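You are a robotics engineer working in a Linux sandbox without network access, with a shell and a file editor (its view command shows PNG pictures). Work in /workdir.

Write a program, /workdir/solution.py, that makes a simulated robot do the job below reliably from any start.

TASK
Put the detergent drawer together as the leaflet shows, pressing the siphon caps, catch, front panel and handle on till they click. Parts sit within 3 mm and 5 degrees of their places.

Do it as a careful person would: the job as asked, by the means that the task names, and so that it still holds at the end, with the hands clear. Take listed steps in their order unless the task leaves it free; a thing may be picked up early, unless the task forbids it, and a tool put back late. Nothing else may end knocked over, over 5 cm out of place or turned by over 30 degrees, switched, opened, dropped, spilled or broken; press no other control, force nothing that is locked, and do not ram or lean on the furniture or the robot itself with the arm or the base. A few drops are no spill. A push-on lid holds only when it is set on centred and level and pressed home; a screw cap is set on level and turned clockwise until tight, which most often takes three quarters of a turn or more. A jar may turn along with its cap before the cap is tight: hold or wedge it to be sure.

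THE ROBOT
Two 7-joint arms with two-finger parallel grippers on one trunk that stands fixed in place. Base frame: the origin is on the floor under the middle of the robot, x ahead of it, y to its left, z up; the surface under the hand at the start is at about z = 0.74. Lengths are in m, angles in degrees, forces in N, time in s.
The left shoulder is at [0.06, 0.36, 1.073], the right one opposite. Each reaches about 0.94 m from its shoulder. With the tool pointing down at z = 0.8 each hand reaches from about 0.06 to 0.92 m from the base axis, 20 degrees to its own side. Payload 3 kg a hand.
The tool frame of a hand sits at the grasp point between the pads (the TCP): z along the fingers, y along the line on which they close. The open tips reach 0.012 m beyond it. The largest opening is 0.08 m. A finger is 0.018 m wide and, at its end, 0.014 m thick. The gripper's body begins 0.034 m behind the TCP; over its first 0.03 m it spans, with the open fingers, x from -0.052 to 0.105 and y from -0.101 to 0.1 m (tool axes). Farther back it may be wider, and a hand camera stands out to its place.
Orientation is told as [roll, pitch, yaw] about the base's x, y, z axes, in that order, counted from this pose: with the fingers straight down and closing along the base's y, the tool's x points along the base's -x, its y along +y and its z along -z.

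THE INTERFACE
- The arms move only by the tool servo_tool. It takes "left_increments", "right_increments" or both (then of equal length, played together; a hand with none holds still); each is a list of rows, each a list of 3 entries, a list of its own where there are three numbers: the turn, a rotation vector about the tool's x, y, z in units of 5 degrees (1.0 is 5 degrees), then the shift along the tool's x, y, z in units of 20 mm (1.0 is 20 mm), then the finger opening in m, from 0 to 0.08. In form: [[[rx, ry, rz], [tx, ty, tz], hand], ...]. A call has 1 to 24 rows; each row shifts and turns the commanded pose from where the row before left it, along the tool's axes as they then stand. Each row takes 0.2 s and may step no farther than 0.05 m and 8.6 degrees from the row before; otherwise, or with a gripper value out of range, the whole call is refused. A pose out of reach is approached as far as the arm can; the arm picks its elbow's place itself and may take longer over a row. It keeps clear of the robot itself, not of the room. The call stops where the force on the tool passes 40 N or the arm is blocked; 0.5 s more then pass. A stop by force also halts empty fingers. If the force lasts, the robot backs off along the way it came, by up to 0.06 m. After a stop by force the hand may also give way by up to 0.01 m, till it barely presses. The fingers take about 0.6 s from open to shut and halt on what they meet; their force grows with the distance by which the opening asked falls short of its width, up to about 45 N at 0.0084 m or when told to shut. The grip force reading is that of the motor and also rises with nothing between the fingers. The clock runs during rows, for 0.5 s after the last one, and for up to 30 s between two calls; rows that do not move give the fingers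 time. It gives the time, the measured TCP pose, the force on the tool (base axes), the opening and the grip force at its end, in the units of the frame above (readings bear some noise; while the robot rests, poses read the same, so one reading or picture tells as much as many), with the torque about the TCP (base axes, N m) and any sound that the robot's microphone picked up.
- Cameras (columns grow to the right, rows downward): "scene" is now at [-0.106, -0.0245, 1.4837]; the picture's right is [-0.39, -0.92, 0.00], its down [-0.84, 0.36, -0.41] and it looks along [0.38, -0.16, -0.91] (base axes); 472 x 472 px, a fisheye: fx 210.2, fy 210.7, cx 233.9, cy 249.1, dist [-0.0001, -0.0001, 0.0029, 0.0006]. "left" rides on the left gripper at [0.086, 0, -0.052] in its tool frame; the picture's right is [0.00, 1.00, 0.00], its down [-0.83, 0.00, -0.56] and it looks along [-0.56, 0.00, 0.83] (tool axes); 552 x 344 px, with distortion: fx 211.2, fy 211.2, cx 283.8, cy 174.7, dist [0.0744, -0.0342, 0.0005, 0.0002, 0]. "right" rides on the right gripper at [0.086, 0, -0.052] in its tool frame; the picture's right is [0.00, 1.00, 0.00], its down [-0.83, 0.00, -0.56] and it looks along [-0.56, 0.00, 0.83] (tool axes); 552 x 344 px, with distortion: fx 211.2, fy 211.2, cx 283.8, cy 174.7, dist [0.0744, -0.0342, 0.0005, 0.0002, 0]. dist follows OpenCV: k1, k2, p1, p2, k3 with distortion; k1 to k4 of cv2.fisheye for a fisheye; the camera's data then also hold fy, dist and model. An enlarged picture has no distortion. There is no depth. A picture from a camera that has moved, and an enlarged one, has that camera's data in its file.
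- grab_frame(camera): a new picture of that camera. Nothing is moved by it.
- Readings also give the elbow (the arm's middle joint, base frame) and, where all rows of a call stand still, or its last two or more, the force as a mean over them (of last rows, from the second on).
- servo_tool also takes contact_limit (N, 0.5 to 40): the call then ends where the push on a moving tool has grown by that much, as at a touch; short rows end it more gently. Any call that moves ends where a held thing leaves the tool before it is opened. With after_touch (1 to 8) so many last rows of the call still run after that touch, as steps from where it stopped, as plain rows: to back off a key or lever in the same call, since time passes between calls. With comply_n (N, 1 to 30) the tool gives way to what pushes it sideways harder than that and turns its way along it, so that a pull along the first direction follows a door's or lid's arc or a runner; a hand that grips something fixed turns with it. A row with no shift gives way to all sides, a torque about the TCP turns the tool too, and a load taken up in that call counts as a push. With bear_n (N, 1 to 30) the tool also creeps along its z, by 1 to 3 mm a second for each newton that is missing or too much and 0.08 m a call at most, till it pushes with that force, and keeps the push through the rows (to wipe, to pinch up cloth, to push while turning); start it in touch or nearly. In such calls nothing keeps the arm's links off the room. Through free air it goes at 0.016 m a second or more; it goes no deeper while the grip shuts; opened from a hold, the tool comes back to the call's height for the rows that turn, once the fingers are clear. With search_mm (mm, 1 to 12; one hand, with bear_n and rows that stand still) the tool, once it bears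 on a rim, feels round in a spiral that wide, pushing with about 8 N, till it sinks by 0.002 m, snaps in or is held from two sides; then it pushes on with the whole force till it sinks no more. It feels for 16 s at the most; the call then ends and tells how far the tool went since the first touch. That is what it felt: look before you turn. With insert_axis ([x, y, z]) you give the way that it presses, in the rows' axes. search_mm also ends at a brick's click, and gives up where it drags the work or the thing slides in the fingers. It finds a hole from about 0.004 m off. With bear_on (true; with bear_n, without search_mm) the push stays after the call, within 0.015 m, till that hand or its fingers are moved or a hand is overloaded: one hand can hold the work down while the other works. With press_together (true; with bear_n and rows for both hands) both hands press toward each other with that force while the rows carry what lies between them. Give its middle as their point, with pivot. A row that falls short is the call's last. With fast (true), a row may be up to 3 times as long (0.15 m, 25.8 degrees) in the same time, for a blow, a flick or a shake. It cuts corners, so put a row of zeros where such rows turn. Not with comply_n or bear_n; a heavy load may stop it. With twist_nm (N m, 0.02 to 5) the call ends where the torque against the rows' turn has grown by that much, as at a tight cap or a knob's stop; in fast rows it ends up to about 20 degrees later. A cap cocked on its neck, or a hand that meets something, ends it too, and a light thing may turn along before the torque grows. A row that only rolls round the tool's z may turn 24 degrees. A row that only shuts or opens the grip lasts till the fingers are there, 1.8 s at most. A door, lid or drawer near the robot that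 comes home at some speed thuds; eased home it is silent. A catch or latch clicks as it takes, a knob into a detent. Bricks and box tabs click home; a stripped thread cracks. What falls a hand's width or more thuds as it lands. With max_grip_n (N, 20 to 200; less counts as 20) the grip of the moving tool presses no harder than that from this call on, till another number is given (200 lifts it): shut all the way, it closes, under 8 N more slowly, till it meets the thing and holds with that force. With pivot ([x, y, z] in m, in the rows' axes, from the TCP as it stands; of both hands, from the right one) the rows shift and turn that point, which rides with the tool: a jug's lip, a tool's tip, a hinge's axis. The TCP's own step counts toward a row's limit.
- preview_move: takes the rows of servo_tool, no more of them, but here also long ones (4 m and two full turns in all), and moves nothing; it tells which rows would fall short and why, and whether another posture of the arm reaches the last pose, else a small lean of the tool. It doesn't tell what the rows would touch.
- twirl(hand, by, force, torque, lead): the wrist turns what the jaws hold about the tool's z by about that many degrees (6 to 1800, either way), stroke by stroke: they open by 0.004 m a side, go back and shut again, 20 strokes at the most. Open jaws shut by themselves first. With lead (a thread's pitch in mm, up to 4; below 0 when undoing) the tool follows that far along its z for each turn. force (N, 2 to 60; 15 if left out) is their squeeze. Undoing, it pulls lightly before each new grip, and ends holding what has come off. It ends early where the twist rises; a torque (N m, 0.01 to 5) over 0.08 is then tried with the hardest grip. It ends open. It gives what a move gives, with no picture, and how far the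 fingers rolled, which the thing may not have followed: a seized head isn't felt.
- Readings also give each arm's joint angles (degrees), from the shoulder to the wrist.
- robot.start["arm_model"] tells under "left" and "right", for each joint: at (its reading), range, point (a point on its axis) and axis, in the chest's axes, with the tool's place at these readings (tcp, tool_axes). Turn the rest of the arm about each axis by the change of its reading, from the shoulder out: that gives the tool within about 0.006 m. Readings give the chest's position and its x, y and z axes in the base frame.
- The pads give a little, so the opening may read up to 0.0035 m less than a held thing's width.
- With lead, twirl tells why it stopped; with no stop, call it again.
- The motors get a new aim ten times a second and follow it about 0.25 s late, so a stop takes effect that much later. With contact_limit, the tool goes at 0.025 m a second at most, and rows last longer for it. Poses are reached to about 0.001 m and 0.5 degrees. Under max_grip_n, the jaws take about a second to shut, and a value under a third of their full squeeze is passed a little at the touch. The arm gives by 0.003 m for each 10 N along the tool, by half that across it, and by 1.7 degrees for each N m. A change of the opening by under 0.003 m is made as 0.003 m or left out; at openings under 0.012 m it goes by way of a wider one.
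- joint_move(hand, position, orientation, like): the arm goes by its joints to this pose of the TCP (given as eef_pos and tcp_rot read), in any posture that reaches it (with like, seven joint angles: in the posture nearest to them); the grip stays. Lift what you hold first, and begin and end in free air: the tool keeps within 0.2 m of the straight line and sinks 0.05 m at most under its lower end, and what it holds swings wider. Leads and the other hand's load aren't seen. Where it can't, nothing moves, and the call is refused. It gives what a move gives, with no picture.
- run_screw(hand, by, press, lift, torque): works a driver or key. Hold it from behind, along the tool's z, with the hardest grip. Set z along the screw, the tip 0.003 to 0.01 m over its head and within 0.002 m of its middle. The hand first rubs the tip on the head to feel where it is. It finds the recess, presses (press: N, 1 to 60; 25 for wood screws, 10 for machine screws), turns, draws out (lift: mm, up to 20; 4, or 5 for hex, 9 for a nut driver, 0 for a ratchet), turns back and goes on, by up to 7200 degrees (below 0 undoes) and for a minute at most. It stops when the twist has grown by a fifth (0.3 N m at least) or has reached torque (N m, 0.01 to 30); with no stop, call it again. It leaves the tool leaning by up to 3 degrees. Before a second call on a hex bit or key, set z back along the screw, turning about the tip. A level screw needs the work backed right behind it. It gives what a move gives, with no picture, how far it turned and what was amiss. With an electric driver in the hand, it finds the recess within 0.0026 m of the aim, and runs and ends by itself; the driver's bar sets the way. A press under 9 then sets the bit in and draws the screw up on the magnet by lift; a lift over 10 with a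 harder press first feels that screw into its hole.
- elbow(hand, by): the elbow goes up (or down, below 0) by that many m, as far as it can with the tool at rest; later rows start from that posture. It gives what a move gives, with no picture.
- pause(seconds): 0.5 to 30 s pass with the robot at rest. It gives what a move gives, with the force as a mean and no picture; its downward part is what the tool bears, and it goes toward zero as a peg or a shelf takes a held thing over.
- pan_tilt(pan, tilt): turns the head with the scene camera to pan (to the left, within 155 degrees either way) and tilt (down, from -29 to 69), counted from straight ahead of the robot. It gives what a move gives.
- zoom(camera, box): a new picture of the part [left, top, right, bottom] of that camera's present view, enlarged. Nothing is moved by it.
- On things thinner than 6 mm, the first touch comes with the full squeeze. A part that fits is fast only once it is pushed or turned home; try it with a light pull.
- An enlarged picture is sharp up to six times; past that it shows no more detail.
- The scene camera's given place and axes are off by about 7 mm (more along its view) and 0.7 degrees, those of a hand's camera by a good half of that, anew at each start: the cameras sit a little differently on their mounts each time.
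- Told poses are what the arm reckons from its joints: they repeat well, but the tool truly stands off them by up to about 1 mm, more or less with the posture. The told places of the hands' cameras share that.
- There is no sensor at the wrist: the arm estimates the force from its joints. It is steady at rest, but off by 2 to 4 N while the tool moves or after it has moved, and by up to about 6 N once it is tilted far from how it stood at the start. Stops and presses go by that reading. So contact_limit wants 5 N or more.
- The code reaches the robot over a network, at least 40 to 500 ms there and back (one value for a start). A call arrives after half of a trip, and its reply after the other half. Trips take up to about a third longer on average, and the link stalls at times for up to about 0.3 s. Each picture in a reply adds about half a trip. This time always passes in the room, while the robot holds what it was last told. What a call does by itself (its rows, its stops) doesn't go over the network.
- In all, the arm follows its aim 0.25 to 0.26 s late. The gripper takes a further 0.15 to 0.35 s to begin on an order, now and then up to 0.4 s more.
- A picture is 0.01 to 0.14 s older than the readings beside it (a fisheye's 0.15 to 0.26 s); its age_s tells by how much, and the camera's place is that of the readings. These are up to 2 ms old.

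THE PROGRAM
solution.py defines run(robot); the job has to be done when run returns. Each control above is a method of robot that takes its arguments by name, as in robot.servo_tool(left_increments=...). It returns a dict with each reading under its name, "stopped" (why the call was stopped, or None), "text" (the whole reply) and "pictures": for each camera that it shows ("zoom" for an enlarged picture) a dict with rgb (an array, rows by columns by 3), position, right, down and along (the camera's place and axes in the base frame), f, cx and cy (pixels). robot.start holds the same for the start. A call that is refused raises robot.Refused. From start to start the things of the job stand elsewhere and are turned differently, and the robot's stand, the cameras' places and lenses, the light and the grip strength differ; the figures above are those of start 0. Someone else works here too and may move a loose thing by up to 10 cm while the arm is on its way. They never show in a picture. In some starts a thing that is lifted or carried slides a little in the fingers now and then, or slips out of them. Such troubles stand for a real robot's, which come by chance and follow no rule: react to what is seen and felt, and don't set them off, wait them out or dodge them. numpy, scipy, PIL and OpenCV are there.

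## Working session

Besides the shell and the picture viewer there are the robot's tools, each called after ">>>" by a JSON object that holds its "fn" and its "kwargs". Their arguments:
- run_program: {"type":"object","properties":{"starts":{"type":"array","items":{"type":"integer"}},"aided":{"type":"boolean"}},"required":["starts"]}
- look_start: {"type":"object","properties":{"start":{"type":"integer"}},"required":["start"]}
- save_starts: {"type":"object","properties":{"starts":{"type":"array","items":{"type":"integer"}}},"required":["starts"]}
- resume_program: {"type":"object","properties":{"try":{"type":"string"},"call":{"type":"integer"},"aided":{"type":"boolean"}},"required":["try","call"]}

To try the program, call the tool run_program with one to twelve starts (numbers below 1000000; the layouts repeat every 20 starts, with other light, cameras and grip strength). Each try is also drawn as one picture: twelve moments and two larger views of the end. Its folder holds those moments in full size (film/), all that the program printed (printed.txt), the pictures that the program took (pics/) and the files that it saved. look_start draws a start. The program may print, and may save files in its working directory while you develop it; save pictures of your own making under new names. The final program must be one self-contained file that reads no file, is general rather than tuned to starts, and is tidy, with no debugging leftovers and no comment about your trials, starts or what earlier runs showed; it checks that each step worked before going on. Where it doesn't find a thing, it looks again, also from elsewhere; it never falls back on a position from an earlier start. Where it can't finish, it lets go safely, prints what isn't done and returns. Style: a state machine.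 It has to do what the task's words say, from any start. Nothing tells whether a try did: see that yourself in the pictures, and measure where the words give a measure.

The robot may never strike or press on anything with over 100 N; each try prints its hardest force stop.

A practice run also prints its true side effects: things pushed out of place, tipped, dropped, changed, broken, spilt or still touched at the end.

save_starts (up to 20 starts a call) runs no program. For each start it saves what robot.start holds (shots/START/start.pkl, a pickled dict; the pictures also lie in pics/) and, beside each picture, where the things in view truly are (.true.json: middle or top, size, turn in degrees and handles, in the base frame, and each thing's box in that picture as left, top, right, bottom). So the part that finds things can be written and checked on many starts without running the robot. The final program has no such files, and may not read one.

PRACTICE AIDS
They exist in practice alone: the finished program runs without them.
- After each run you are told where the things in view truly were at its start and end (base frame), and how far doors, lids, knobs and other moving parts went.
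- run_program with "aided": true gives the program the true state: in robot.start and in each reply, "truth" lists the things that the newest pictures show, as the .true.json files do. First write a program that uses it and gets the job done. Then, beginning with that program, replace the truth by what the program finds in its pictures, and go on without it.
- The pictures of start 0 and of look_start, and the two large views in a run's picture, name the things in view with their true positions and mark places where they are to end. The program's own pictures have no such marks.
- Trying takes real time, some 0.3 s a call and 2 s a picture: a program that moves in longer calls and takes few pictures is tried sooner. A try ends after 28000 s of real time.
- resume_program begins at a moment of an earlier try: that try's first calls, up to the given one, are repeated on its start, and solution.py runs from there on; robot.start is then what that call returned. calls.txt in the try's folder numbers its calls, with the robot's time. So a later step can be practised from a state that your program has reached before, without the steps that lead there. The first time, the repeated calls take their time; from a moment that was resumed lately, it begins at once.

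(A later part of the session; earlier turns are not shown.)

```bash
cd /workdir && cat src/00_head.py src/10_geometry.py src/20_parts.py src/25_kinds.py
```

```text
"""Assembles the detergent drawer with two arms, guided by the hand cameras.

Every part is modelled as a union of convex pieces. Parts are found by colour and outline, and
measured by fitting the model's edges to enlarged pictures; the same fit calibrates the cameras.
A state machine then takes the leaflet's steps in order and checks each before going on.
Lengths are in m (models in mm), angles in degrees unless a name says otherwise.
"""
import collections
import contextlib
import functools
import itertools
import re
from dataclasses import dataclass, field, replace

import cv2
import numpy as np
from scipy.linalg import block_diag
from scipy.spatial import ConvexHull
from scipy.spatial.transform import Rotation

MM = 0.001
HANDS = ("left", "right")
TABLE = 0.74


# ---------------------------------------------------------------- poses and shapes

def shift(x=0.0, y=0.0, z=0.0):
    pose = np.eye(4)
    pose[:3, 3] = x, y, z
    return pose


def turn(axis, degrees):
    pose = np.eye(4)
    i, j = {"x": (1, 2), "y": (2, 0), "z": (0, 1)}[axis]
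    cos, sin = np.cos(np.radians(degrees)), np.sin(np.radians(degrees))
    pose[i, i], pose[i, j], pose[j, i], pose[j, j] = cos, -sin, sin, cos
    return pose


def twist(step):
    """The pose made by a shift (m) and a rotation vector (radians)."""
    pose = shift(*step[:3])
    pose[:3, :3] = cv2.Rodrigues(np.array(step[3:6], float))[0]
    return pose


def untwist(pose):
    return np.r_[pose[:3, 3], Rotation.from_matrix(pose[:3, :3]).as_rotvec()]


def inv(pose):
    back = np.eye(4)
    back[:3, :3] = pose[:3, :3].T
    back[:3, 3] = -pose[:3, :3].T @ pose[:3, 3]
    return back


def apply(pose, points):
    return np.asarray(points) @ pose[:3, :3].T + pose[:3, 3]


def gap(a, b):
    """Distance and angle between two poses."""
    cos = (np.trace(a[:3, :3].T @ b[:3, :3]) - 1) / 2
    return np.linalg.norm(a[:3, 3] - b[:3, 3]), np.degrees(np.arccos(np.clip(cos, -1, 1)))


def heading(pose):
    return np.degrees(np.arctan2(pose[1, 0], pose[0, 0]))


def raised(pose, by):
    return shift(z=by) @ pose


def lean_of(pose):
    """The angle between a pose's z axis and the vertical, whichever way it points."""
    return np.degrees(np.arccos(min(1.0, abs(pose[2, 2]))))


def on_table(x, y, yaw):
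    return shift(x, y, TABLE) @ turn("z", yaw)


def unit(vectors):
    return vectors / (np.linalg.norm(vectors, axis=-1, keepdims=True) + 1e-12)


def box(x, y, z):
    return np.array(list(itertools.product(x, y, z)), float)


def prism(outline, axis, ends):
    """An outline in the two other axes, drawn out along the given one."""
    return np.array([np.insert(np.array(p, float), "xyz".index(axis), e) for p in outline for e in ends])


def mirrored(half):
    return list(half) + [(-a, b) for a, b in half]


def round_piece(rings, x=0.0, y=0.0, sides=20):
    """An upright body of revolution through the given (radius, height) rings."""
    angles = np.arange(sides) * 2 * np.pi / sides
    return np.array([(x + r * np.cos(a), y + r * np.sin(a), z) for r, z in rings for a in angles])


def both(piece, axis):
    """A piece and its mirror image."""
    return [piece, piece * np.where(np.arange(3) == "xyz".index(axis), -1, 1)]


class Shape:
    """A union of convex pieces (corners in mm), with sample points along its outer edges."""

    def __init__(self, pieces, colour=None, step=2.0, unsure=()):
        self.colour = colour
        self.pieces = [np.asarray(p) * MM for p in list(pieces) + list(unsure)]
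        self.hulls = hulls = [ConvexHull(p) for p in self.pieces]
        planes = [np.unique(h.equations.round(7), axis=0) for h in hulls]
        self.planes = np.vstack(planes)
        self.first = np.cumsum([0] + [len(p) for p in planes[:-1]])
        self.corners = np.vstack(self.pieces)
        self.low, self.high = self.corners.min(0), self.corners.max(0)
        self.middle = (self.low + self.high) / 2
        self.radius = np.linalg.norm(self.corners - self.middle, axis=1).max()
        self.step = step * MM
        edges = np.vstack([self._edge_samples(h) for h in hulls[:len(pieces)]])
        self.outline = edges[:, :3]
        point, _, one, two = np.split(edges, 4, axis=1)
        outer = np.ones(len(edges), bool)
        for a, b in ((one, two), (two, one)):
            inward = unit(a * (a * b).sum(1, keepdims=True) - b)
            outer &= self.distance(point + (a + inward) * 0.1 * MM) > 0
            outer &= self.distance(point + (0.1 * b - 0.05 * a) * MM) > 0
        self.points, self.tangents, self.one, self.two = np.split(edges[outer], 4, axis=1)
        self.sharp = (self.one * self.two).sum(1) < 0.6

    def _edge_samples(self, hull):
        rows = []
        for i, (corners, neighbours) in enumerate(zip(hull.simplices, hull.neighbors)):
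            for k, j in enumerate(neighbours):
                one, two = hull.equations[i, :3], hull.equations[j, :3]
                if j > i and one @ two < 0.9995:
                    a, b = hull.points[np.delete(corners, k)]
                    count = max(1, round(np.linalg.norm(b - a) / self.step))
                    rows += [np.r_[a + (b - a) * (n + 0.5) / count, unit(b - a), one, two] for n in range(count)]
        return np.array(rows)

    def distance(self, points):
        """A lower bound of each point's distance from the shape; below zero inside it."""
        heights = points @ self.planes[:, :3].T + self.planes[:, 3]
        return np.maximum.reduceat(heights, self.first, axis=1).min(1)

    def blocks(self, points, eye, margin=0.0):
        """How far along the way from each point to the eye the shape, grown by the margin, ends; 0 if it is missed."""
        share = np.zeros(len(points))
        rays = unit(points - eye)
        toward = self.middle - eye
        near = np.linalg.norm(toward - rays * (rays @ toward)[:, None], axis=1) < self.radius + 2 * abs(margin)
        if near.any():
            planes = self.planes.astype(np.float32)
            here = points[near].astype(np.float32) @ planes[:, :3].T + (planes[:, 3] - np.float32(margin))
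            slope = (planes[:, :3] @ eye + planes[:, 3] - margin).astype(np.float32) - here
            slope[np.abs(slope) < 1e-9] = 1e-9
            crossing = -here / slope
            enter = np.maximum(np.maximum.reduceat(np.where(slope < 0, crossing, 0), self.first, axis=1), 0)
            leave = np.minimum(np.minimum.reduceat(np.where(slope > 0, crossing, 1), self.first, axis=1), 1)
            share[near] = np.where(enter < leave, leave, 0).max(1)
        return share

    def surface(self, count, random):
        """About so many points spread over the outer faces, their normals and the area that each stands for."""
        triangles = np.vstack([hull.points[hull.simplices] for hull in self.hulls])
        normals = np.vstack([hull.equations[:, :3] for hull in self.hulls])
        areas = np.linalg.norm(np.cross(*(triangles[:, 1:] - triangles[:, :1]).transpose(1, 0, 2)), axis=1).cumsum() / 2
        index = np.searchsorted(areas, (np.arange(count) + 0.5) * areas[-1] / count)
        points = (random.dirichlet((1, 1, 1), count)[:, :, None] * triangles[index]).sum(1)
        outer = self.distance(points + 0.1 * MM * normals[index]) > 0
        return points[outer], normals[index][outer], areas[-1] / count


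# ---------------------------------------------------------------- the parts

# Colours as (log red/green, log blue/green), counted from white.
WHITE, MAT, WOOD = (0.0, 0.0), (-0.23, -0.15), (0.22, -0.32)
BLUE, TEAL, PURPLE = (-0.6, 0.38), (-0.8, 0.0), (0.22, 0.47)
COLOURS = (WHITE, MAT, WOOD, BLUE, TEAL, PURPLE)


def slot_ribs(depth_axis, depth, low, high, at=0.0):
    """Two upright ribs with a flared 4 mm slot between them."""
    half = [(2, low), (5, low), (5, high), (4, high), (2, high - 5)]
    return [prism([(at + side * a, z) for a, z in half], depth_axis, depth) for side in (-1, 1)]


def grip_tab(base, low, high):
    return mirrored([(base, low), (base - 2.3, high - 4), (base - 3.7, high - 1.2), (base - 6.8, high)])


def shell_shape():
    pieces = [box((-77, 77), (-107, 107), (0, 4))]
    pieces += both(box((77, 80), (-105, 105), (0, 50)), "x") + both(box((-75, 75), (107, 110), (0, 50)), "y")
    corner = prism([(75, 107), (77, 105), (80, 105), (79.5, 107.3), (77.3, 109.5), (75, 110)], "z", (0, 50))
    pieces += [p for c in both(corner, "x") for p in both(c, "y")]
    pieces += both(box((80, 83.4), (-90, 107), (30, 34)), "x")
    for side in (-1, 1):
        pieces += slot_ribs("y", (side * 101, side * 107), 4, 48, at=12)
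        pieces += slot_ribs("x", (side * 71, side * 77), 4, 48)
        pieces.append(box((side * 50 - 2, side * 50 + 2), (-114, -110), (4, 42)))
        head = mirrored([(7, 4), (7, 38), (4, 44)])
        pieces.append(prism([(side * 50 + a, z) for a, z in head], "y", (-116.6, -113.8)))
        pieces.append(box((side * 16.2 - 36.1, side * 16.2 - 33.9), (103, 107), (20, 48)))
    for y in (70, -55):
        pieces += [round_piece([(8.5, 4), (8.5, 6)], 45, y, 12), round_piece([(5, 6), (5, 27), (3.5, 31)], 45, y, 12)]
    return Shape(pieces, WHITE, 3.0)


def plate_pieces(half, tab):
    body = mirrored([(half - 3, 0), (half, 4), (half, 43.5), (half - 1.5, 45)])
    return [prism(body, "y", (-1.5, 1.5)), prism(grip_tab(tab, 45, 62), "y", (-1.5, 1.5))]


def panel_shape():
    pieces = [prism(mirrored([(91, 0), (93.8, 1.2), (95, 4), (95, 53)]), "y", (-3.5, 3.5))]
    pieces += both(prism([(39.5, 53), (95, 53), (95, 72), (93.8, 74.8), (91, 76), (39.5, 76)], "y", (-3.5, 3.5)), "x")
    for channel in ((39.3, 47.4), (52.6, 60.7)):
        pieces += both(box(channel, (3.5, 10.6), (0, 42)), "x")
    pieces += both(box((39.3, 60.7), (3.5, 10.6), (42, 45.5)), "x")
    return Shape(pieces, WHITE, 3.0)


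def insert_shape():
    top = mirrored([(19, -52), (31, -40), (31, 40), (19, 52)])
    pieces = [prism(top, "z", (39, 42)), prism(grip_tab(19.5, 42, 60), "x", (-2, 2))]
    return Shape(pieces + both(box((26.8, 30), (-32, 32), (0, 39)), "x"), PURPLE)


def handle_shape():
    pieces = [box((-46, 46), (12, 14.5), (0, 28)), box((-46, 46), (1.5, 4), (0, 28)), box((-39, 39), (4, 12), (5, 28))]
    pieces += [box((-33, 33), (-14.5, -10.5), (18, 26))] + both(box((37, 41), (-6.5, 1.5), (18, 26)), "x")
    for bend in ([(33, -14.5), (36, -13.9), (38.7, -12.2), (35.8, -9.3), (33, -10.5)],
                 [(38.7, -12.2), (40.4, -9.5), (41, -6.5), (37, -6.5), (35.8, -9.3)]):
        pieces += both(prism(bend, "z", (18, 26)), "x")
    return Shape(pieces, WHITE)


def catch_shape():
    leg = prism([(3.6, 0), (8, 0), (8, 17), (2, 17), (2, 3.5)], "x", (-14, 14))
    ridge = prism([(-4, 27), (4, 27), (0, 31)], "x", (-8, 8))
    return Shape(both(leg, "y") + [box((-14, 14), (-8, 8), (17, 27)), ridge], TEAL, 1.2)


def holder_shape():
    jaws = []
    for x, y, half, inner, high in ((-58, -55, 24, 2, 24), (57.5, -55, 23, 2, 24), (0, 0, 75, 2, 24), (0, 55, 83, 4, 34)):
        for a, b in itertools.product((-1, 1), repeat=2):
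            jaws.append(box((x + a * half - 6, x + a * half + 6), (y + b * inner, y + b * (inner + 5)), (10, high)))
    return Shape([box((-115, 115), (-80, 80), (0, 10))], WOOD, 4.0, unsure=jaws)


SHAPES = {
    "shell": shell_shape(),
    "holder": holder_shape(),
    "leaflet": Shape([prism([(0, 0), (130, 265), (193, 0)], "y", (-210, 210))], WHITE, 8.0),
    "long divider": Shape(plate_pieces(106.5, 21) + slot_ribs("y", (-6.5, 6.5), 0, 44), WHITE, 3.0),
    "short divider": Shape(plate_pieces(31, 17), WHITE),
    "flap": Shape(plate_pieces(43, 21.5), BLUE),
    "cap": Shape([round_piece([(8, 0), (8, 29)], sides=28), round_piece([(10.5, 29), (10.5, 33)], sides=28)], BLUE, 1.5),
    "insert": insert_shape(),
    "catch": catch_shape(),
    "panel": panel_shape(),
    "handle": handle_shape(),
}


class Body:
    """A shape at a pose. It may ride on a carrier (a body or an arm), whose moves it then follows."""

    def __init__(self, shape, local, carrier=None):
        self.shape, self.local, self.carrier = shape, local, carrier

    @property
    def pose(self):
        return self.local if self.carrier is None else self.carrier.pose @ self.local

    @pose.setter
    def pose(self, pose):
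        self.local = pose if self.carrier is None else inv(self.carrier.pose) @ pose

    def ride(self, carrier):
        pose, self.carrier = self.pose, carrier
        self.pose = pose

    def centre(self):
        return apply(self.pose, self.shape.middle)

    def corners(self):
        return apply(self.pose, self.shape.corners)

    def blocks(self, points, eye, margin=0.0):
        back = inv(self.pose)
        return self.shape.blocks(apply(back, points), apply(back, eye), margin)

    def hides(self, points, eye, margin=-0.15 * MM):
        return self.blocks(points, eye, margin) > 0

    def distance(self, points):
        return self.shape.distance(apply(inv(self.pose), points))


@dataclass(eq=False)
class Kind:
    """What is known of one kind of part. Lengths are in mm."""
    shape: Shape
    grips: list                 # (middle of the pads, axis of closing, width); the first is the plain one, for seating
    turns: tuple = (0, 180)     # yaws that leave it looking the same
    rests: list = ()            # the attitudes it rests in on the table, each with the yaws to try
    stand: np.ndarray = None    # a plate's place in the holder
    entry: float = 0.0          # how far above its seat it first meets the drawer
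    loose: float = 0.0          # how far above its seat it may be let go
    bite: float = 0.0           # for a part that clicks: below this height it is in its guides
    detour: tuple = ()          # (backward offset, height) points that it passes on its way down
    crown: tuple = ()           # where fingertips can press it home

    @property
    def is_plate(self):
        return self.stand is not None

    def nearest(self, pose, to):
        """Of the poses in which the part looks the same, the one that is turned the least from the other."""
        return min((pose @ turn("z", spin) for spin in self.turns), key=lambda same: gap(same, to)[1])

    def distinct(self, bodies, count):
        """The first so many of the bodies that differ clearly from each other."""
        kept = []
        for body in bodies:
            alike = (np.linalg.norm(body.centre() - other.centre()) < 0.25 * self.shape.radius
                     and gap(self.nearest(body.pose, other.pose), other.pose)[1] < 30 for other in kept)
            if len(kept) < count and not any(alike):
                kept.append(body)
        return kept


def rests(*attitudes):
    return [(turn(axis, degrees), np.arange(0, span, 15)) for axis, degrees, span in attitudes]


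def plate_kind(name, stand, entry, half, tab):
    grips = [((0, 0, 56.5), "y", 3), ((0, 0, 53), "x", 2 * tab - 2), ((0, 0, 57.5), "x", 2 * tab - 2), ((0, 0, 31), "z", 62)]
    grips += [((x, 0, z), "y", 3) for x in {half - 9, 0.55 * half} for z in (7, 38)] + [((half - 7, 0, 22), "y", 3)]
    grips += [((0, 0, 26), "x", 2 * half)] if half < 33 else [((tab + 12, 0, 22.5), "z", 45)]
    return Kind(SHAPES[name], grips, rests=rests(("x", 90, 360)), stand=stand, entry=entry, loose=26, crown=(0, 0, 62))


SHELL = Kind(SHAPES["shell"], turns=(0,),
             grips=[((x, y, 45), "x", 3) for x in (-78.5, 78.5) for y in (-80, -35, 35, 80)]
             + [((x, y, 45), "y", 3) for x, y in ((-22, -108.5), (-6, 108.5), (50, 108.5))])
KINDS = {
    "long divider": plate_kind("long divider", shift(0, 0, 0.01), 46, 106.5, 21),
    "flap": plate_kind("flap", shift(-0.058, -0.055, 0.01), 62, 43, 21.5),
    "short divider": plate_kind("short divider", shift(0.0575, -0.055, 0.01), 62, 31, 17),
    "cap": Kind(SHAPES["cap"], [((0, 0, 27.5), "x", 21), ((0, 0, 12), "x", 16), ((0, 0, 16.5), "z", 33)],
                tuple(range(0, 360, 30)), rests(("x", 0, 1), ("x", 85, 360), ("x", 180, 1)),
                entry=24, loose=12, bite=17, crown=(0, 0, 33)),
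    "insert": Kind(SHAPES["insert"], [((0, 0, 54.5), "x", 4), ((0, 0, 54.5), "y", 38), ((0, 0, 24), "x", 60), ((0, 30, 36), "x", 62),
                                      ((28.4, 0, 7), "x", 3), ((28.4, 0, 20), "y", 64), ((0, 44, 40.5), "z", 3)],
                   rests=rests(("x", 0, 180), ("y", 88.5, 360)), entry=46, loose=20, crown=(0, 0, 60)),
    "catch": Kind(SHAPES["catch"], [((0, 0, 20), "y", 16), ((0, 0, 22), "x", 28), ((0, 0, 12), "y", 16), ((0, 0, 15.5), "z", 31)],
                  rests=rests(("x", 0, 180), ("x", 90, 360), ("y", 90, 360)), entry=17, loose=8, bite=12, crown=(0, 0, 31)),
    "panel": Kind(SHAPES["panel"], [((0, 0, 46.5), "y", 7), ((0, 0, 26.5), "z", 53), ((0, 0, 7), "y", 7)]
                  + [((side * 67.25, 0, 66), "x", 55.5) for side in (-1, 1)]
                  + [((side * x, 0, z), "y", 7) for side in (-1, 1) for x, z in ((52, 69), (86, 69), (86, 9))],
                  (0,), rests(("x", 90, 360), ("x", -90, 360)), stand=shift(0, 0.055, 0.01), entry=48, loose=28, bite=34,
                  detour=((-2, 52), (-2, 45), (2, 45), (2, 44.5), (1, 38)), crown=(0, 0, 53)),
    "handle": Kind(SHAPES["handle"], [((0, 0, 20), "y", 29), ((0, 8, 14), "z", 28), ((0, 8, 7), "y", 13), ((0, -12.5, 22), "z", 8)],
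                   (0,), rests(("x", 0, 360), ("x", -90, 360), ("x", 180, 360)), entry=28, loose=12, bite=20, crown=(0, 8, 28)),
}

# The leaflet's steps, each with the part's seat in the frame of the shell, whose front is toward -y.
LEAFLET = [
    ("long divider", shift(0.012, 0, 0.004) @ turn("z", 90)),
    ("flap", shift(-0.03325, 0, 0.004)),
    ("short divider", shift(0.04525, 0, 0.004)),
    ("cap", shift(0.045, 0.07, 0.007)),
    ("cap", shift(0.045, -0.055, 0.007)),
    ("insert", shift(0.04525, -0.05425, 0.004)),
    ("catch", shift(-0.035, 0.1085, 0.033)),
    ("panel", shift(0, -0.12125, 0.002)),
    ("handle", shift(0, -0.12925, 0.05)),
]
```

```bash
cd /workdir && cat src/30_views.py src/35_finding.py
```

```text
# ---------------------------------------------------------------- pictures and edge fitting

@dataclass(eq=False)
class Lens:
    """What has been learnt about one camera: its mount's error, focal error and colour cast."""
    error: np.ndarray = field(default_factory=lambda: np.zeros(7))
    cast: np.ndarray = field(default_factory=lambda: np.zeros(2))


LENS_SPREAD = np.array([4 * MM] * 3 + [0.007] * 3 + [0.002])
WOBBLE = np.array([0.4 * MM] * 3 + [0.001] * 3)


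def likeness(chroma, colour):
    """From 0 to 1: how well each chroma value fits a colour, which shade makes paler."""
    colour = np.array(colour, np.float32)
    size = float(colour @ colour)
    share = np.clip(chroma @ colour / size, 0.7, 1.8)[..., None] if size > 0.1 else 1.0
    spread = 0.11 + 0.09 * size ** 0.5
    return np.exp(-0.5 * ((chroma - share * colour) ** 2).sum(-1) / spread ** 2)


class View:
    """One picture of a hand camera, with what is needed to project into it."""

    def __init__(self, picture, lens, hidden_by=()):
        self.lens, self.hidden_by, self.wobble, self.play = lens, list(hidden_by), np.zeros(6), 1.0
        self.rgb = np.asarray(picture["rgb"])
        self.size = np.array(self.rgb.shape[1::-1])
        self.told = shift(*picture["position"])
        axes = np.array([picture["right"], picture["down"], picture["along"]], float).T
        self.told[:3, :3] = Rotation.from_matrix(axes).as_matrix()
        self.f, self.middle = float(picture["f"]), np.array([picture["cx"], picture["cy"]], float)
        self.bend = tuple(picture.get("dist", (0.0, 0.0))[:2])
        self.smooth = cv2.GaussianBlur(self.rgb.astype(np.float32), (0, 0), 0.8) + 8

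    def pose(self):
        return self.told @ twist(self.lens.error[:6]) @ twist(self.wobble)

    def chroma(self, colours):
        return np.log(colours[..., ::2] / colours[..., 1:2]) - self.lens.cast.astype(np.float32)

    def project(self, points):
        """Pixels and depths of points in the base frame."""
        local = apply(inv(self.pose()), points)
        flat = local[..., :2] / np.maximum(local[..., 2:], 1e-3)
        square = np.minimum((flat ** 2).sum(-1, keepdims=True), 2.2)
        flat = flat * (1 + self.bend[0] * square + self.bend[1] * square ** 2)
        return flat * self.f * (1 + self.lens.error[6]) + self.middle, local[..., 2]

    def inside(self, pixels, margin=0):
        return ((pixels >= margin) & (pixels <= self.size - 1 - margin)).all(-1)

    def sample(self, pixels, image=None):
        pixels = pixels.astype(np.float32)
        image = self.smooth if image is None else image
        return cv2.remap(image, pixels[..., 0], pixels[..., 1], cv2.INTER_LINEAR, borderMode=cv2.BORDER_REPLICATE)

    def learn_cast(self):
        """Takes the lens's colour cast from the mat."""
        for _ in range(2):
            chroma = self.chroma(self.smooth)
            mat = chroma[(chroma[..., 0] < -0.12) & (chroma[..., 1] < 0)]
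            if len(mat) > 2000:
                self.lens.cast = self.lens.cast + np.median(mat, axis=0) - MAT

    def shares(self):
        """For each colour, how surely each pixel has that one rather than another."""
        chroma = self.chroma(self.smooth)
        fits = np.array([likeness(chroma, colour) ** 2 for colour in COLOURS])
        return dict(zip(COLOURS, (fits / (fits.sum(0) + 0.003)).astype(np.float32)))

    def covered(self, bodies, margin):
        """The pixels that show these bodies, grown by the margin, or a hand."""
        mask = np.zeros(self.rgb.shape[:2], np.uint8)
        for body in list(bodies) + self.hidden_by:
            for piece in body.shape.pieces:
                first, second = np.triu_indices(min(len(piece), 8), 1)
                along = np.linspace(0, 1, 3 + int(body.shape.radius / 0.03))[:, None, None]
                points = np.vstack([piece, *(piece[first] * along + piece[second] * (1 - along))])
                pixels, depth = self.project(apply(body.pose, points))
                ahead = (depth > 0.01) & (np.abs(pixels - self.middle) < 8 * self.f).all(1)
                if ahead.sum() > 2:
                    hull = cv2.convexHull(np.round(pixels[ahead]).astype(np.int32))
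                    grown = (1.5 * MM if body in self.hidden_by else margin) * self.f / np.median(depth[ahead])
                    cv2.fillConvexPoly(mask, hull, 1)
                    cv2.polylines(mask, [hull], True, 1, int(np.clip(2 * grown, 1, 80)))
        return mask


class Trace:
    """A body's visible edge points in one view, each with the picture's edges found across it."""
    PEAKS = 4

    def __init__(self, view, body, others, reach, most=400):
        self.view, self.body = view, body
        shape, eye = body.shape, view.pose()[:3, 3]
        toward = unit(apply(inv(body.pose), eye) - shape.points)
        facing = np.stack([(shape.one * toward).sum(1), (shape.two * toward).sum(1)], 1)
        rim = (facing > 0).sum(1) == 1
        world = apply(body.pose, shape.points)
        pixels, depth = view.project(world)
        keep = (rim | (shape.sharp & (facing > 0).all(1))) & view.inside(pixels, 4) & (depth > 0.02)
        keep = np.flatnonzero(keep & (np.abs((shape.tangents * toward).sum(1)) < 0.95))
        thinning = max(1.0, len(keep) / (2 * most))
        keep = keep[np.arange(0, len(keep) - 0.5, thinning).astype(int)]
        keep = keep[~body.hides(world[keep], eye)]
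        for other in others:
            if other is not body:
                keep = keep[~other.hides(world[keep], eye)]
        for other in view.hidden_by:
            keep = keep[~other.hides(world[keep], eye, 1.5 * MM)]
        self.count, self.index = len(keep), keep
        self.world, self.pixels, self.rim = world[keep], pixels[keep], rim[keep]
        self.scale = view.f / depth[keep]
        self.length = shape.step * thinning
        if self.count:
            self._search(facing[keep], reach)

    def _search(self, facing, reach):
        view, shape, axes = self.view, self.body.shape, self.body.pose[:3, :3]
        one, two = shape.one[self.index] @ axes.T, shape.two[self.index] @ axes.T
        first = np.where(self.rim, facing[:, 0] > 0, one[:, 2] > two[:, 2])[:, None]
        main, other = np.where(first, one, two), np.where(first, two, one)
        along = view.project(self.world + shape.tangents[self.index] @ axes.T * MM)[0] - self.pixels
        outward = unit(other - main * (main * other).sum(1, keepdims=True))
        normal = unit(along[:, ::-1] * (1, -1))
        side = ((view.project(self.world + outward * MM)[0] - self.pixels) * normal).sum(1, keepdims=True)
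        self.normal = np.where(side < 0, -normal, normal)

        span = int(np.clip(reach * np.median(self.scale), 3, 90)) + 4
        across = np.arange(-span, span + 1.0)
        line = self.pixels[:, None] + self.normal[:, None] * across[:, None]
        stride = along * np.where(shape.sharp[self.index], 0.4, 0.2)[:, None] * shape.step / MM
        colours = np.mean([view.sample(line + k * stride[:, None]) for k in (-1, -0.5, 0, 0.5, 1)], 0)
        slope = colours[:, 2:] - colours[:, :-2]
        steep = np.linalg.norm(slope, axis=2)
        before, here, after = steep[:, 1:-3], steep[:, 2:-2], steep[:, 3:-1]
        peak = (here > before) & (here >= after) & view.inside(line[:, 3:-3], 2)
        offset = across[3:-3] + 0.5 * (after - before) / np.maximum(2 * here - before - after, 1e-6)

        own = likeness(view.chroma(colours), shape.colour)
        darker = np.log(colours[:, 1:-5].sum(2) / colours[:, 5:-1].sum(2))
        lit = (main[:, 2] > 0.7) & (~self.rim | (shape.colour == WHITE))
        contrast = np.where(lit[:, None], np.maximum(darker, -0.15 * darker), 0.8 * np.abs(darker))
        contrast = contrast + self.rim[:, None] * 0.4 * np.maximum(own[:, :-6] - own[:, 6:], 0)
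        fitting = np.maximum(own[:, :-6], own[:, 1:-5])
        strength = peak * np.minimum(1, 0.1 + 2 * fitting) * contrast ** 2 / (contrast ** 2 + 0.08 ** 2)
        strength *= 0.5 + 0.5 * contrast / (contrast + 0.25)
        best = np.argsort(-strength, axis=1)[:, :self.PEAKS + span // 12]
        self.strength = np.take_along_axis(strength, best, 1)
        self.offset = np.where(self.strength > 0, np.take_along_axis(offset, best, 1), 1e3)
        self.noise = np.hypot(0.5, 0.3 * MM * self.scale)

    def gradients(self):
        """Pixels that each edge moves for a step of the body (base axes) and of the lens."""
        camera = self.view.pose()
        local = apply(inv(camera), self.world)
        radial = (self.normal * local[:, :2]).sum(1)
        pull = np.c_[self.normal, -radial / local[:, 2]] * self.scale[:, None]
        force = pull @ camera[:3, :3].T
        by_body = np.c_[force, np.cross(self.world - self.body.centre(), force)]
        return by_body, np.c_[-pull, -np.cross(local, pull), radial * self.scale]

    def matches(self, moved=0.0, slack=0.0):
        """The weight and offset of the best edge near each point, after it has moved by so many pixels."""
        width = np.hypot(self.noise * 1.3, slack * self.scale)[:, None]
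        rest = self.offset - np.asarray(moved)[..., None]
        weight = self.strength * np.exp(-0.5 * (rest / width) ** 2)
        total = weight.sum(-1) + 1e-9
        return weight.max(-1), (weight * rest).sum(-1) / total

    def trust(self):
        return min(1.0, self.length / 0.012) / self.noise ** 2


def nudged(body, step):
    """The body's pose after a shift and a turn about its centre, both in base axes."""
    about = shift(*body.centre())
    return about @ twist(step) @ inv(about) @ body.pose


def offset_from(body, pose):
    """The step that leads from the given pose to the body's."""
    about = shift(*apply(pose, body.shape.middle))
    return untwist(inv(about) @ body.pose @ inv(pose) @ about)


def spread(across, up, tilt, yaw):
    """How far a pose may be off, as a matrix: sideways and upward in mm, tilted and turned in degrees."""
    return np.diag(np.r_[np.array([across, across, up]) * MM, np.radians([tilt, tilt, yaw])])


def slide_in(tool, body, slip, swing):
    """How far a body may be off in the fingers: it slips (mm) and swings (degrees) between the pads."""
    axes, lever = tool[:3, :3], body.centre() - tool[:3, 3]
    turns = axes * np.radians([0.7, swing, 0.7])
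    return np.block([[axes * np.array([slip, 0.6, slip]) * MM, np.cross(turns.T, lever).T], [np.zeros((3, 3)), turns]])


def traces_of(body, views, others, reach):
    return [t for t in (Trace(v, body, others, reach) for v in views) if t.count >= 5]


def edge_score(body, views, others=()):
    """The share of the body's visible edges that the pictures show, and their length."""
    traces = traces_of(body, views, others, 1.5 * MM)
    length = sum(t.count * t.length for t in traces)
    return sum(t.matches()[0].sum() * t.length for t in traces) / max(length, 1e-6), length


def fit(body, views, doubt, others=(), tries=60):
    """Moves the body to where its edges suit the views best, within the doubt. Returns the edge score."""
    start, sizes = body.pose.copy(), np.linalg.norm(doubt, axis=1)
    reach = 2 * (sizes[:3].max() + sizes[3:].max() * body.shape.radius * 0.7)
    random = np.random.default_rng(0)
    coarse = np.geomspace(max(reach / 5, 0.4 * MM), 0.3 * MM, 9)
    for count, slacks in ((tries, coarse), (1, (0.6 * MM, 0.3 * MM, 0, 0)), (1, (0, 0))):
        traces = traces_of(body, views, others, reach if count > 1 else 2.5 * MM)
        if not traces:
            return 0.0
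        slopes = [t.gradients()[0] @ doubt for t in traces]
        done = np.linalg.solve(doubt, offset_from(body, start))
        steps = random.normal(size=(count, 6)) * (np.arange(count) > 0)[:, None]
        for slack in slacks:
            normal, target, gain = np.tile(np.eye(6), (count, 1, 1)), -(done + steps), 0.0
            for trace, slope in zip(traces, slopes):
                weight, rest = trace.matches(steps @ slope.T, slack)
                gain = gain + weight.sum(1) * trace.length / 0.012
                weight = weight * trace.trust()
                normal += (weight @ (slope[:, :, None] * slope[:, None]).reshape(-1, 36)).reshape(-1, 6, 6)
                target += (weight * rest) @ slope
            steps = steps + np.linalg.solve(normal, target[..., None])[..., 0]
        best = np.argmax(gain - 0.05 * ((done + steps) ** 2).sum(1))
        body.pose = nudged(body, doubt @ steps[best])
    return edge_score(body, views, others)[0]


def support(body, views, others=()):
    """The length of the body's edges that the views bear out beyond chance, each view being fitted on its own."""
    total = 0.0
    for view in views:
        seen = Body(body.shape, body.pose)
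        fit(seen, [view], spread(0.7, 0.3, 0.2, 1), others, 6)
        score, length = edge_score(seen, [view], others)
        total += (score - 0.25) * length
    return total


def pin(view, body, doubt, others=()):
    """Moves the view, not the body, till the body's edges suit it. Returns the edge score."""
    seen = Body(body.shape, body.pose.copy())
    score = fit(seen, [view], doubt, [other for other in others if other is not body])
    view.wobble = untwist(inv(view.told @ twist(view.lens.error[:6])) @ body.pose @ inv(seen.pose) @ view.pose())
    return score


def adjust(doubts, views, others=(), lenses=(), slacks=(0.6 * MM, 0.3 * MM, 0)):
    """Fits the bodies and the given lenses together. Each view may stand off its told place a little."""
    bodies, lenses = list(doubts), list(lenses)
    starts = [b.pose.copy() for b in bodies]
    others = bodies + [other for other in others if other not in bodies]
    scales = block_diag(*doubts.values(), *[np.diag(LENS_SPREAD)] * len(lenses), *[np.diag(WOBBLE * v.play) for v in views])
    at_lens = 6 * len(bodies)
    at_view = at_lens + 7 * len(lenses)
    for slack in slacks:
        done = [offset_from(b, s) for b, s in zip(bodies, starts)] + [k.error for k in lenses] + [v.wobble for v in views]
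        done = np.linalg.solve(scales, np.concatenate(done))
        traces, slopes = [], []
        for i, body in enumerate(bodies):
            for trace in traces_of(body, views, others, 2.5 * slack + 2 * MM):
                by_body, by_lens = trace.gradients()
                k = at_view + 6 * views.index(trace.view)
                slope = np.zeros((trace.count, len(scales)))
                slope[:, 6 * i:6 * i + 6], slope[:, k:k + 6] = by_body, by_lens[:, :6]
                if trace.view.lens in lenses:
                    j = at_lens + 7 * lenses.index(trace.view.lens)
                    slope[:, j:j + 7] = by_lens
                traces.append(trace)
                slopes.append(slope @ scales)
        step = np.zeros(len(scales))
        for _ in range(5):
            normal, target = np.eye(len(scales)), -(done + step)
            for trace, slope in zip(traces, slopes):
                weight, rest = trace.matches(slope @ step, slack)
                normal += slope.T @ (slope * (weight * trace.trust())[:, None])
                target += slope.T @ (weight * trace.trust() * rest)
            step += np.linalg.solve(normal, target)
        step = scales @ step
        for body, pose in [(body, nudged(body, step[6 * i:6 * i + 6])) for i, body in enumerate(bodies)]:
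            body.pose = pose
        for i, lens in enumerate(lenses):
            lens.error = lens.error + step[at_lens + 7 * i:at_lens + 7 * i + 7]
        for i, view in enumerate(views):
            view.wobble = view.wobble + step[at_view + 6 * i:at_view + 6 * i + 6]


# ---------------------------------------------------------------- finding things

class Chart:
    """Views laid flat on a patch of the table, less what the known bodies and the hands hide."""

    def __init__(self, views, known=(), middle=(0.72, 0.0), half=(0.46, 0.8), cell=4 * MM, margin=6 * MM):
        self.views, self.cell = views, cell
        axes = [m + cell * np.arange(-round(h / cell), round(h / cell) + 1) for m, h in zip(middle, half)]
        self.grid = np.stack(np.meshgrid(*axes, indexing="ij"), -1)
        self.masks = [view.covered(known, margin) for view in views]

    def layers(self, colour, height=0.0):
        """For each view, how surely each cell shows the colour at this height; NaN where it is not seen."""
        points = np.dstack([self.grid, np.full(self.grid.shape[:2], TABLE + height)])
        layers = []
        for view, mask in zip(self.views, self.masks):
            pixels, depth = view.project(points)
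            seen = view.inside(pixels) & (depth > 0.02) & (view.sample(pixels, mask) == 0)
            layers.append(np.where(seen, view.sample(pixels, view.shares[colour]), np.nan))
        return np.array(layers)

    def somewhere(self, colour, heights=(0.0,), unseen=0.0):
        return np.nan_to_num(np.fmax.reduce(np.vstack([self.layers(colour, h) for h in heights])), nan=unseen)

    def everywhere(self, colour, heights=(0.0,), unseen=0.0):
        return np.nan_to_num(np.fmin.reduce(np.vstack([self.layers(colour, h) for h in heights])), nan=unseen)

    def cells(self, points):
        return (np.asarray(points)[..., :2] - self.grid[0, 0]) / self.cell

    def lookup(self, image, points):
        index = np.round(self.cells(points)).astype(int).clip(0, np.array(image.shape) - 1)
        return image[index[..., 0], index[..., 1]]

    def best_place(self, patterns, yaws, reach):
        """Where patterns (a map, and a region as a test of x and y) fit best. Returns the pose and the mean fit."""
        steps = self.cell * np.arange(-round(reach / self.cell), round(reach / self.cell) + 1)
        offsets = np.dstack(np.meshgrid(steps, steps, indexing="ij"))
        best = None, -1.0
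        for yaw in yaws:
            x, y = np.moveaxis(offsets @ turn("z", yaw)[:2, :2], 2, 0)
            score = sum(cv2.filter2D(image, -1, (region(x, y) / region(x, y).sum()).astype(np.float32),
                                     borderType=cv2.BORDER_CONSTANT) for image, region in patterns) / len(patterns)
            if score.max() > best[1]:
                best = on_table(*self.grid[np.unravel_index(score.argmax(), score.shape)], yaw), score.max()
        return best

    def shadow(self, body, view):
        """The cells that the body hides in this view."""
        eye, image = view.pose()[:3, 3], np.zeros(self.grid.shape[:2], np.float32)
        for piece in body.shape.pieces:
            rays = apply(body.pose, piece) - eye
            cells = self.cells(eye + rays * (TABLE - eye[2]) / np.minimum(rays[:, 2:], -0.01))
            middle = cells.mean(0)
            cells = cells - 0.4 * unit(cells - middle)
            cv2.fillConvexPoly(image, cv2.convexHull(np.round(cells[:, ::-1] * 8).astype(np.int32)), 1.0, shift=3)
        return image


def band(half_x, half_y, inner, outer):
    """The region between two margins around a rectangle."""
    def region(x, y):
        beyond = np.maximum(np.abs(x) - half_x, np.abs(y) - half_y)
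        return (beyond > inner) & (beyond < outer)
    return region


def find_leaflet(views):
    """The standing leaflet, by its lower edge."""
    chart = Chart(views)
    edge = band(1.0, 0.21, 0.004, 0.025)
    patterns = [(chart.everywhere(WHITE, unseen=0.5), lambda x, y: (x > 0.004) & (x < 0.03) & (np.abs(y) < 0.206)),
                (chart.somewhere(MAT, unseen=0.5), lambda x, y: (x < -0.004) & (x > -0.02) & (np.abs(y) < 0.23)),
                (chart.somewhere(MAT, unseen=0.5), lambda x, y: (x > 0) & (x < 0.08) & edge(x, y))]
    pose, score = chart.best_place(patterns, np.arange(-40, 41, 2), 0.26)
    return Body(SHAPES["leaflet"], pose) if score > 0.7 else None


def find_box(name, views, known):
    """The shell or the holder, by its footprint; which end is the front is left open."""
    chart = Chart(views, known)
    if name == "shell":
        half, heights = (0.08, 0.11), (0.0, 0.05)
        inside = 1 - np.maximum(chart.somewhere(MAT, heights, 0.5), chart.somewhere(WOOD, heights))
    else:
        half, heights = (0.115, 0.08), (0.005,)
        inside = chart.somewhere(WOOD, heights, 0.4)
    patterns = [(inside, band(*half, -0.03, -0.002)), (chart.somewhere(MAT, heights, 0.5), band(*half, 0.002, 0.016))]
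    pose, score = chart.best_place(patterns, np.arange(0, 180, 3), 0.17)
    return Body(SHAPES[name], pose) if score > 0.72 else None


class Table:
    """Where the table top is, and what stands on it besides the known bodies."""

    def __init__(self, views, known):
        self.chart = chart = Chart(views, known, margin=0.012)
        mat = chart.somewhere(MAT, unseen=-1.0)
        sure = cv2.morphologyEx((mat > 0.7).astype(np.uint8), cv2.MORPH_OPEN, np.ones((7, 7), np.uint8))
        top = cv2.fillConvexPoly(np.zeros_like(sure), cv2.convexHull(cv2.findNonZero(sure)), 1)
        self.to_edge = cv2.distanceTransform(np.pad(top, 1), cv2.DIST_L2, 5)[1:-1, 1:-1] * chart.cell
        strange = ((mat >= 0) & (mat < 0.3) & (self.to_edge > 0.012)).astype(np.uint8)
        count, labels = cv2.connectedComponents(cv2.morphologyEx(strange, cv2.MORPH_OPEN, np.ones((8, 8), np.uint8)))
        self.clutter = []
        for label in range(1, count):
            outline = cv2.convexHull(chart.grid[labels == label].astype(np.float32))[:, 0]
            middle = outline.mean(0)
            shape = Shape([prism((outline - middle) / MM, "z", (0, 105))], step=8.0)
            self.clutter.append(Body(shape, on_table(*middle, 0)))

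    def inland(self, points):
        """How far each point lies from the table's edge."""
        return self.chart.lookup(self.to_edge, points)


def resting(shape, rest, x, y, yaw):
    """The pose of a shape that rests on the table in the given attitude, with its middle over x, y."""
    pose = turn("z", yaw) @ rest
    middle = apply(pose, shape.middle)
    return shift(x - middle[0], y - middle[1], TABLE - apply(pose, shape.corners)[:, 2].min()) @ pose


def match_outline(kind, views, known, seed):
    """The resting poses near the seed whose outlines cover the most of the part's colour, best first.
    Each comes with a measure of how well the colour fills its outline and ends there."""
    shape = kind.shape
    chart = Chart(views, known, seed, [2.4 * shape.radius] * 2, shape.radius / 24, 3 * MM)
    layers = chart.layers(shape.colour)
    used = np.argsort(np.isnan(layers[:, 36:-36, 36:-36]).mean((1, 2)))[:3]
    evidence = np.pad(np.nan_to_num(2 * layers - 1, nan=-0.1), ((0, 0), (16, 16), (16, 16))).astype(np.float32)

    def place(rest, yaw):
        body = Body(shape, resting(shape, rest, *seed, yaw))
        shadows = {i: chart.shadow(body, views[i]) for i in used}
        score = sum(cv2.matchTemplate(evidence[i], shadows[i], cv2.TM_CCORR) for i in used)
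        row, column = np.unravel_index(score.argmax(), score.shape)
        area = sum((shadows[i] * ~np.isnan(layers[i])).sum() for i in used) + 0.3 * shadows[used[0]].sum()
        beyond = [cv2.dilate(shadows[i], np.ones((17, 17))) > cv2.dilate(shadows[i], np.ones((9, 9))) for i in used]
        spill = np.concatenate([evidence[i, row:, column:][:len(ring), :len(ring)][ring] for i, ring in zip(used, beyond)])
        body.pose = shift(*(np.array([row, column]) - 16) * chart.cell) @ body.pose
        return score.max(), score.max() / max(area, 1) - 2 * np.maximum(spill, 0).sum() / max(len(spill), 1), body

    rough = sorted(((place(rest, yaw)[0], rest, yaw) for rest, yaws in kind.rests for yaw in yaws), key=lambda entry: -entry[0])
    return sorted((place(rest, yaw + by) for _, rest, yaw in rough[:12] for by in (-5, 0, 5)), key=lambda entry: -entry[0])


def spot(kind, views, known, table=None, near=None):
    """The likeliest resting poses of a part of this kind, apart from the known bodies; none if it is not seen."""
    chart = Chart(views, known) if near is None else Chart(views, known, near[:2], (0.16, 0.16))
    layers = chart.layers(kind.shape.colour, 0.012)
    mean = np.nansum(layers, 0) / np.maximum((~np.isnan(layers)).sum(0), 1)
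    if table is not None:
        mean = mean * (table.inland(chart.grid) > 0.008)
    size = 2 * round(0.35 * kind.shape.radius / chart.cell) + 1
    mean = cv2.GaussianBlur(mean.astype(np.float32), (2 * size + 1, 2 * size + 1), size / 2)
    peaks = np.argwhere((mean > 0.15) & (mean == cv2.dilate(mean, np.ones((2 * size + 1,) * 2, np.uint8))))
    best = []
    for peak in sorted(peaks, key=lambda p: -mean[tuple(p)])[:6]:
        found = match_outline(kind, views, known, chart.grid[tuple(peak)])
        if found and found[0][1] > 0.2 and (not best or found[0][1] > best[0][1]):
            best = found
    return [body for _, _, body in best]
```

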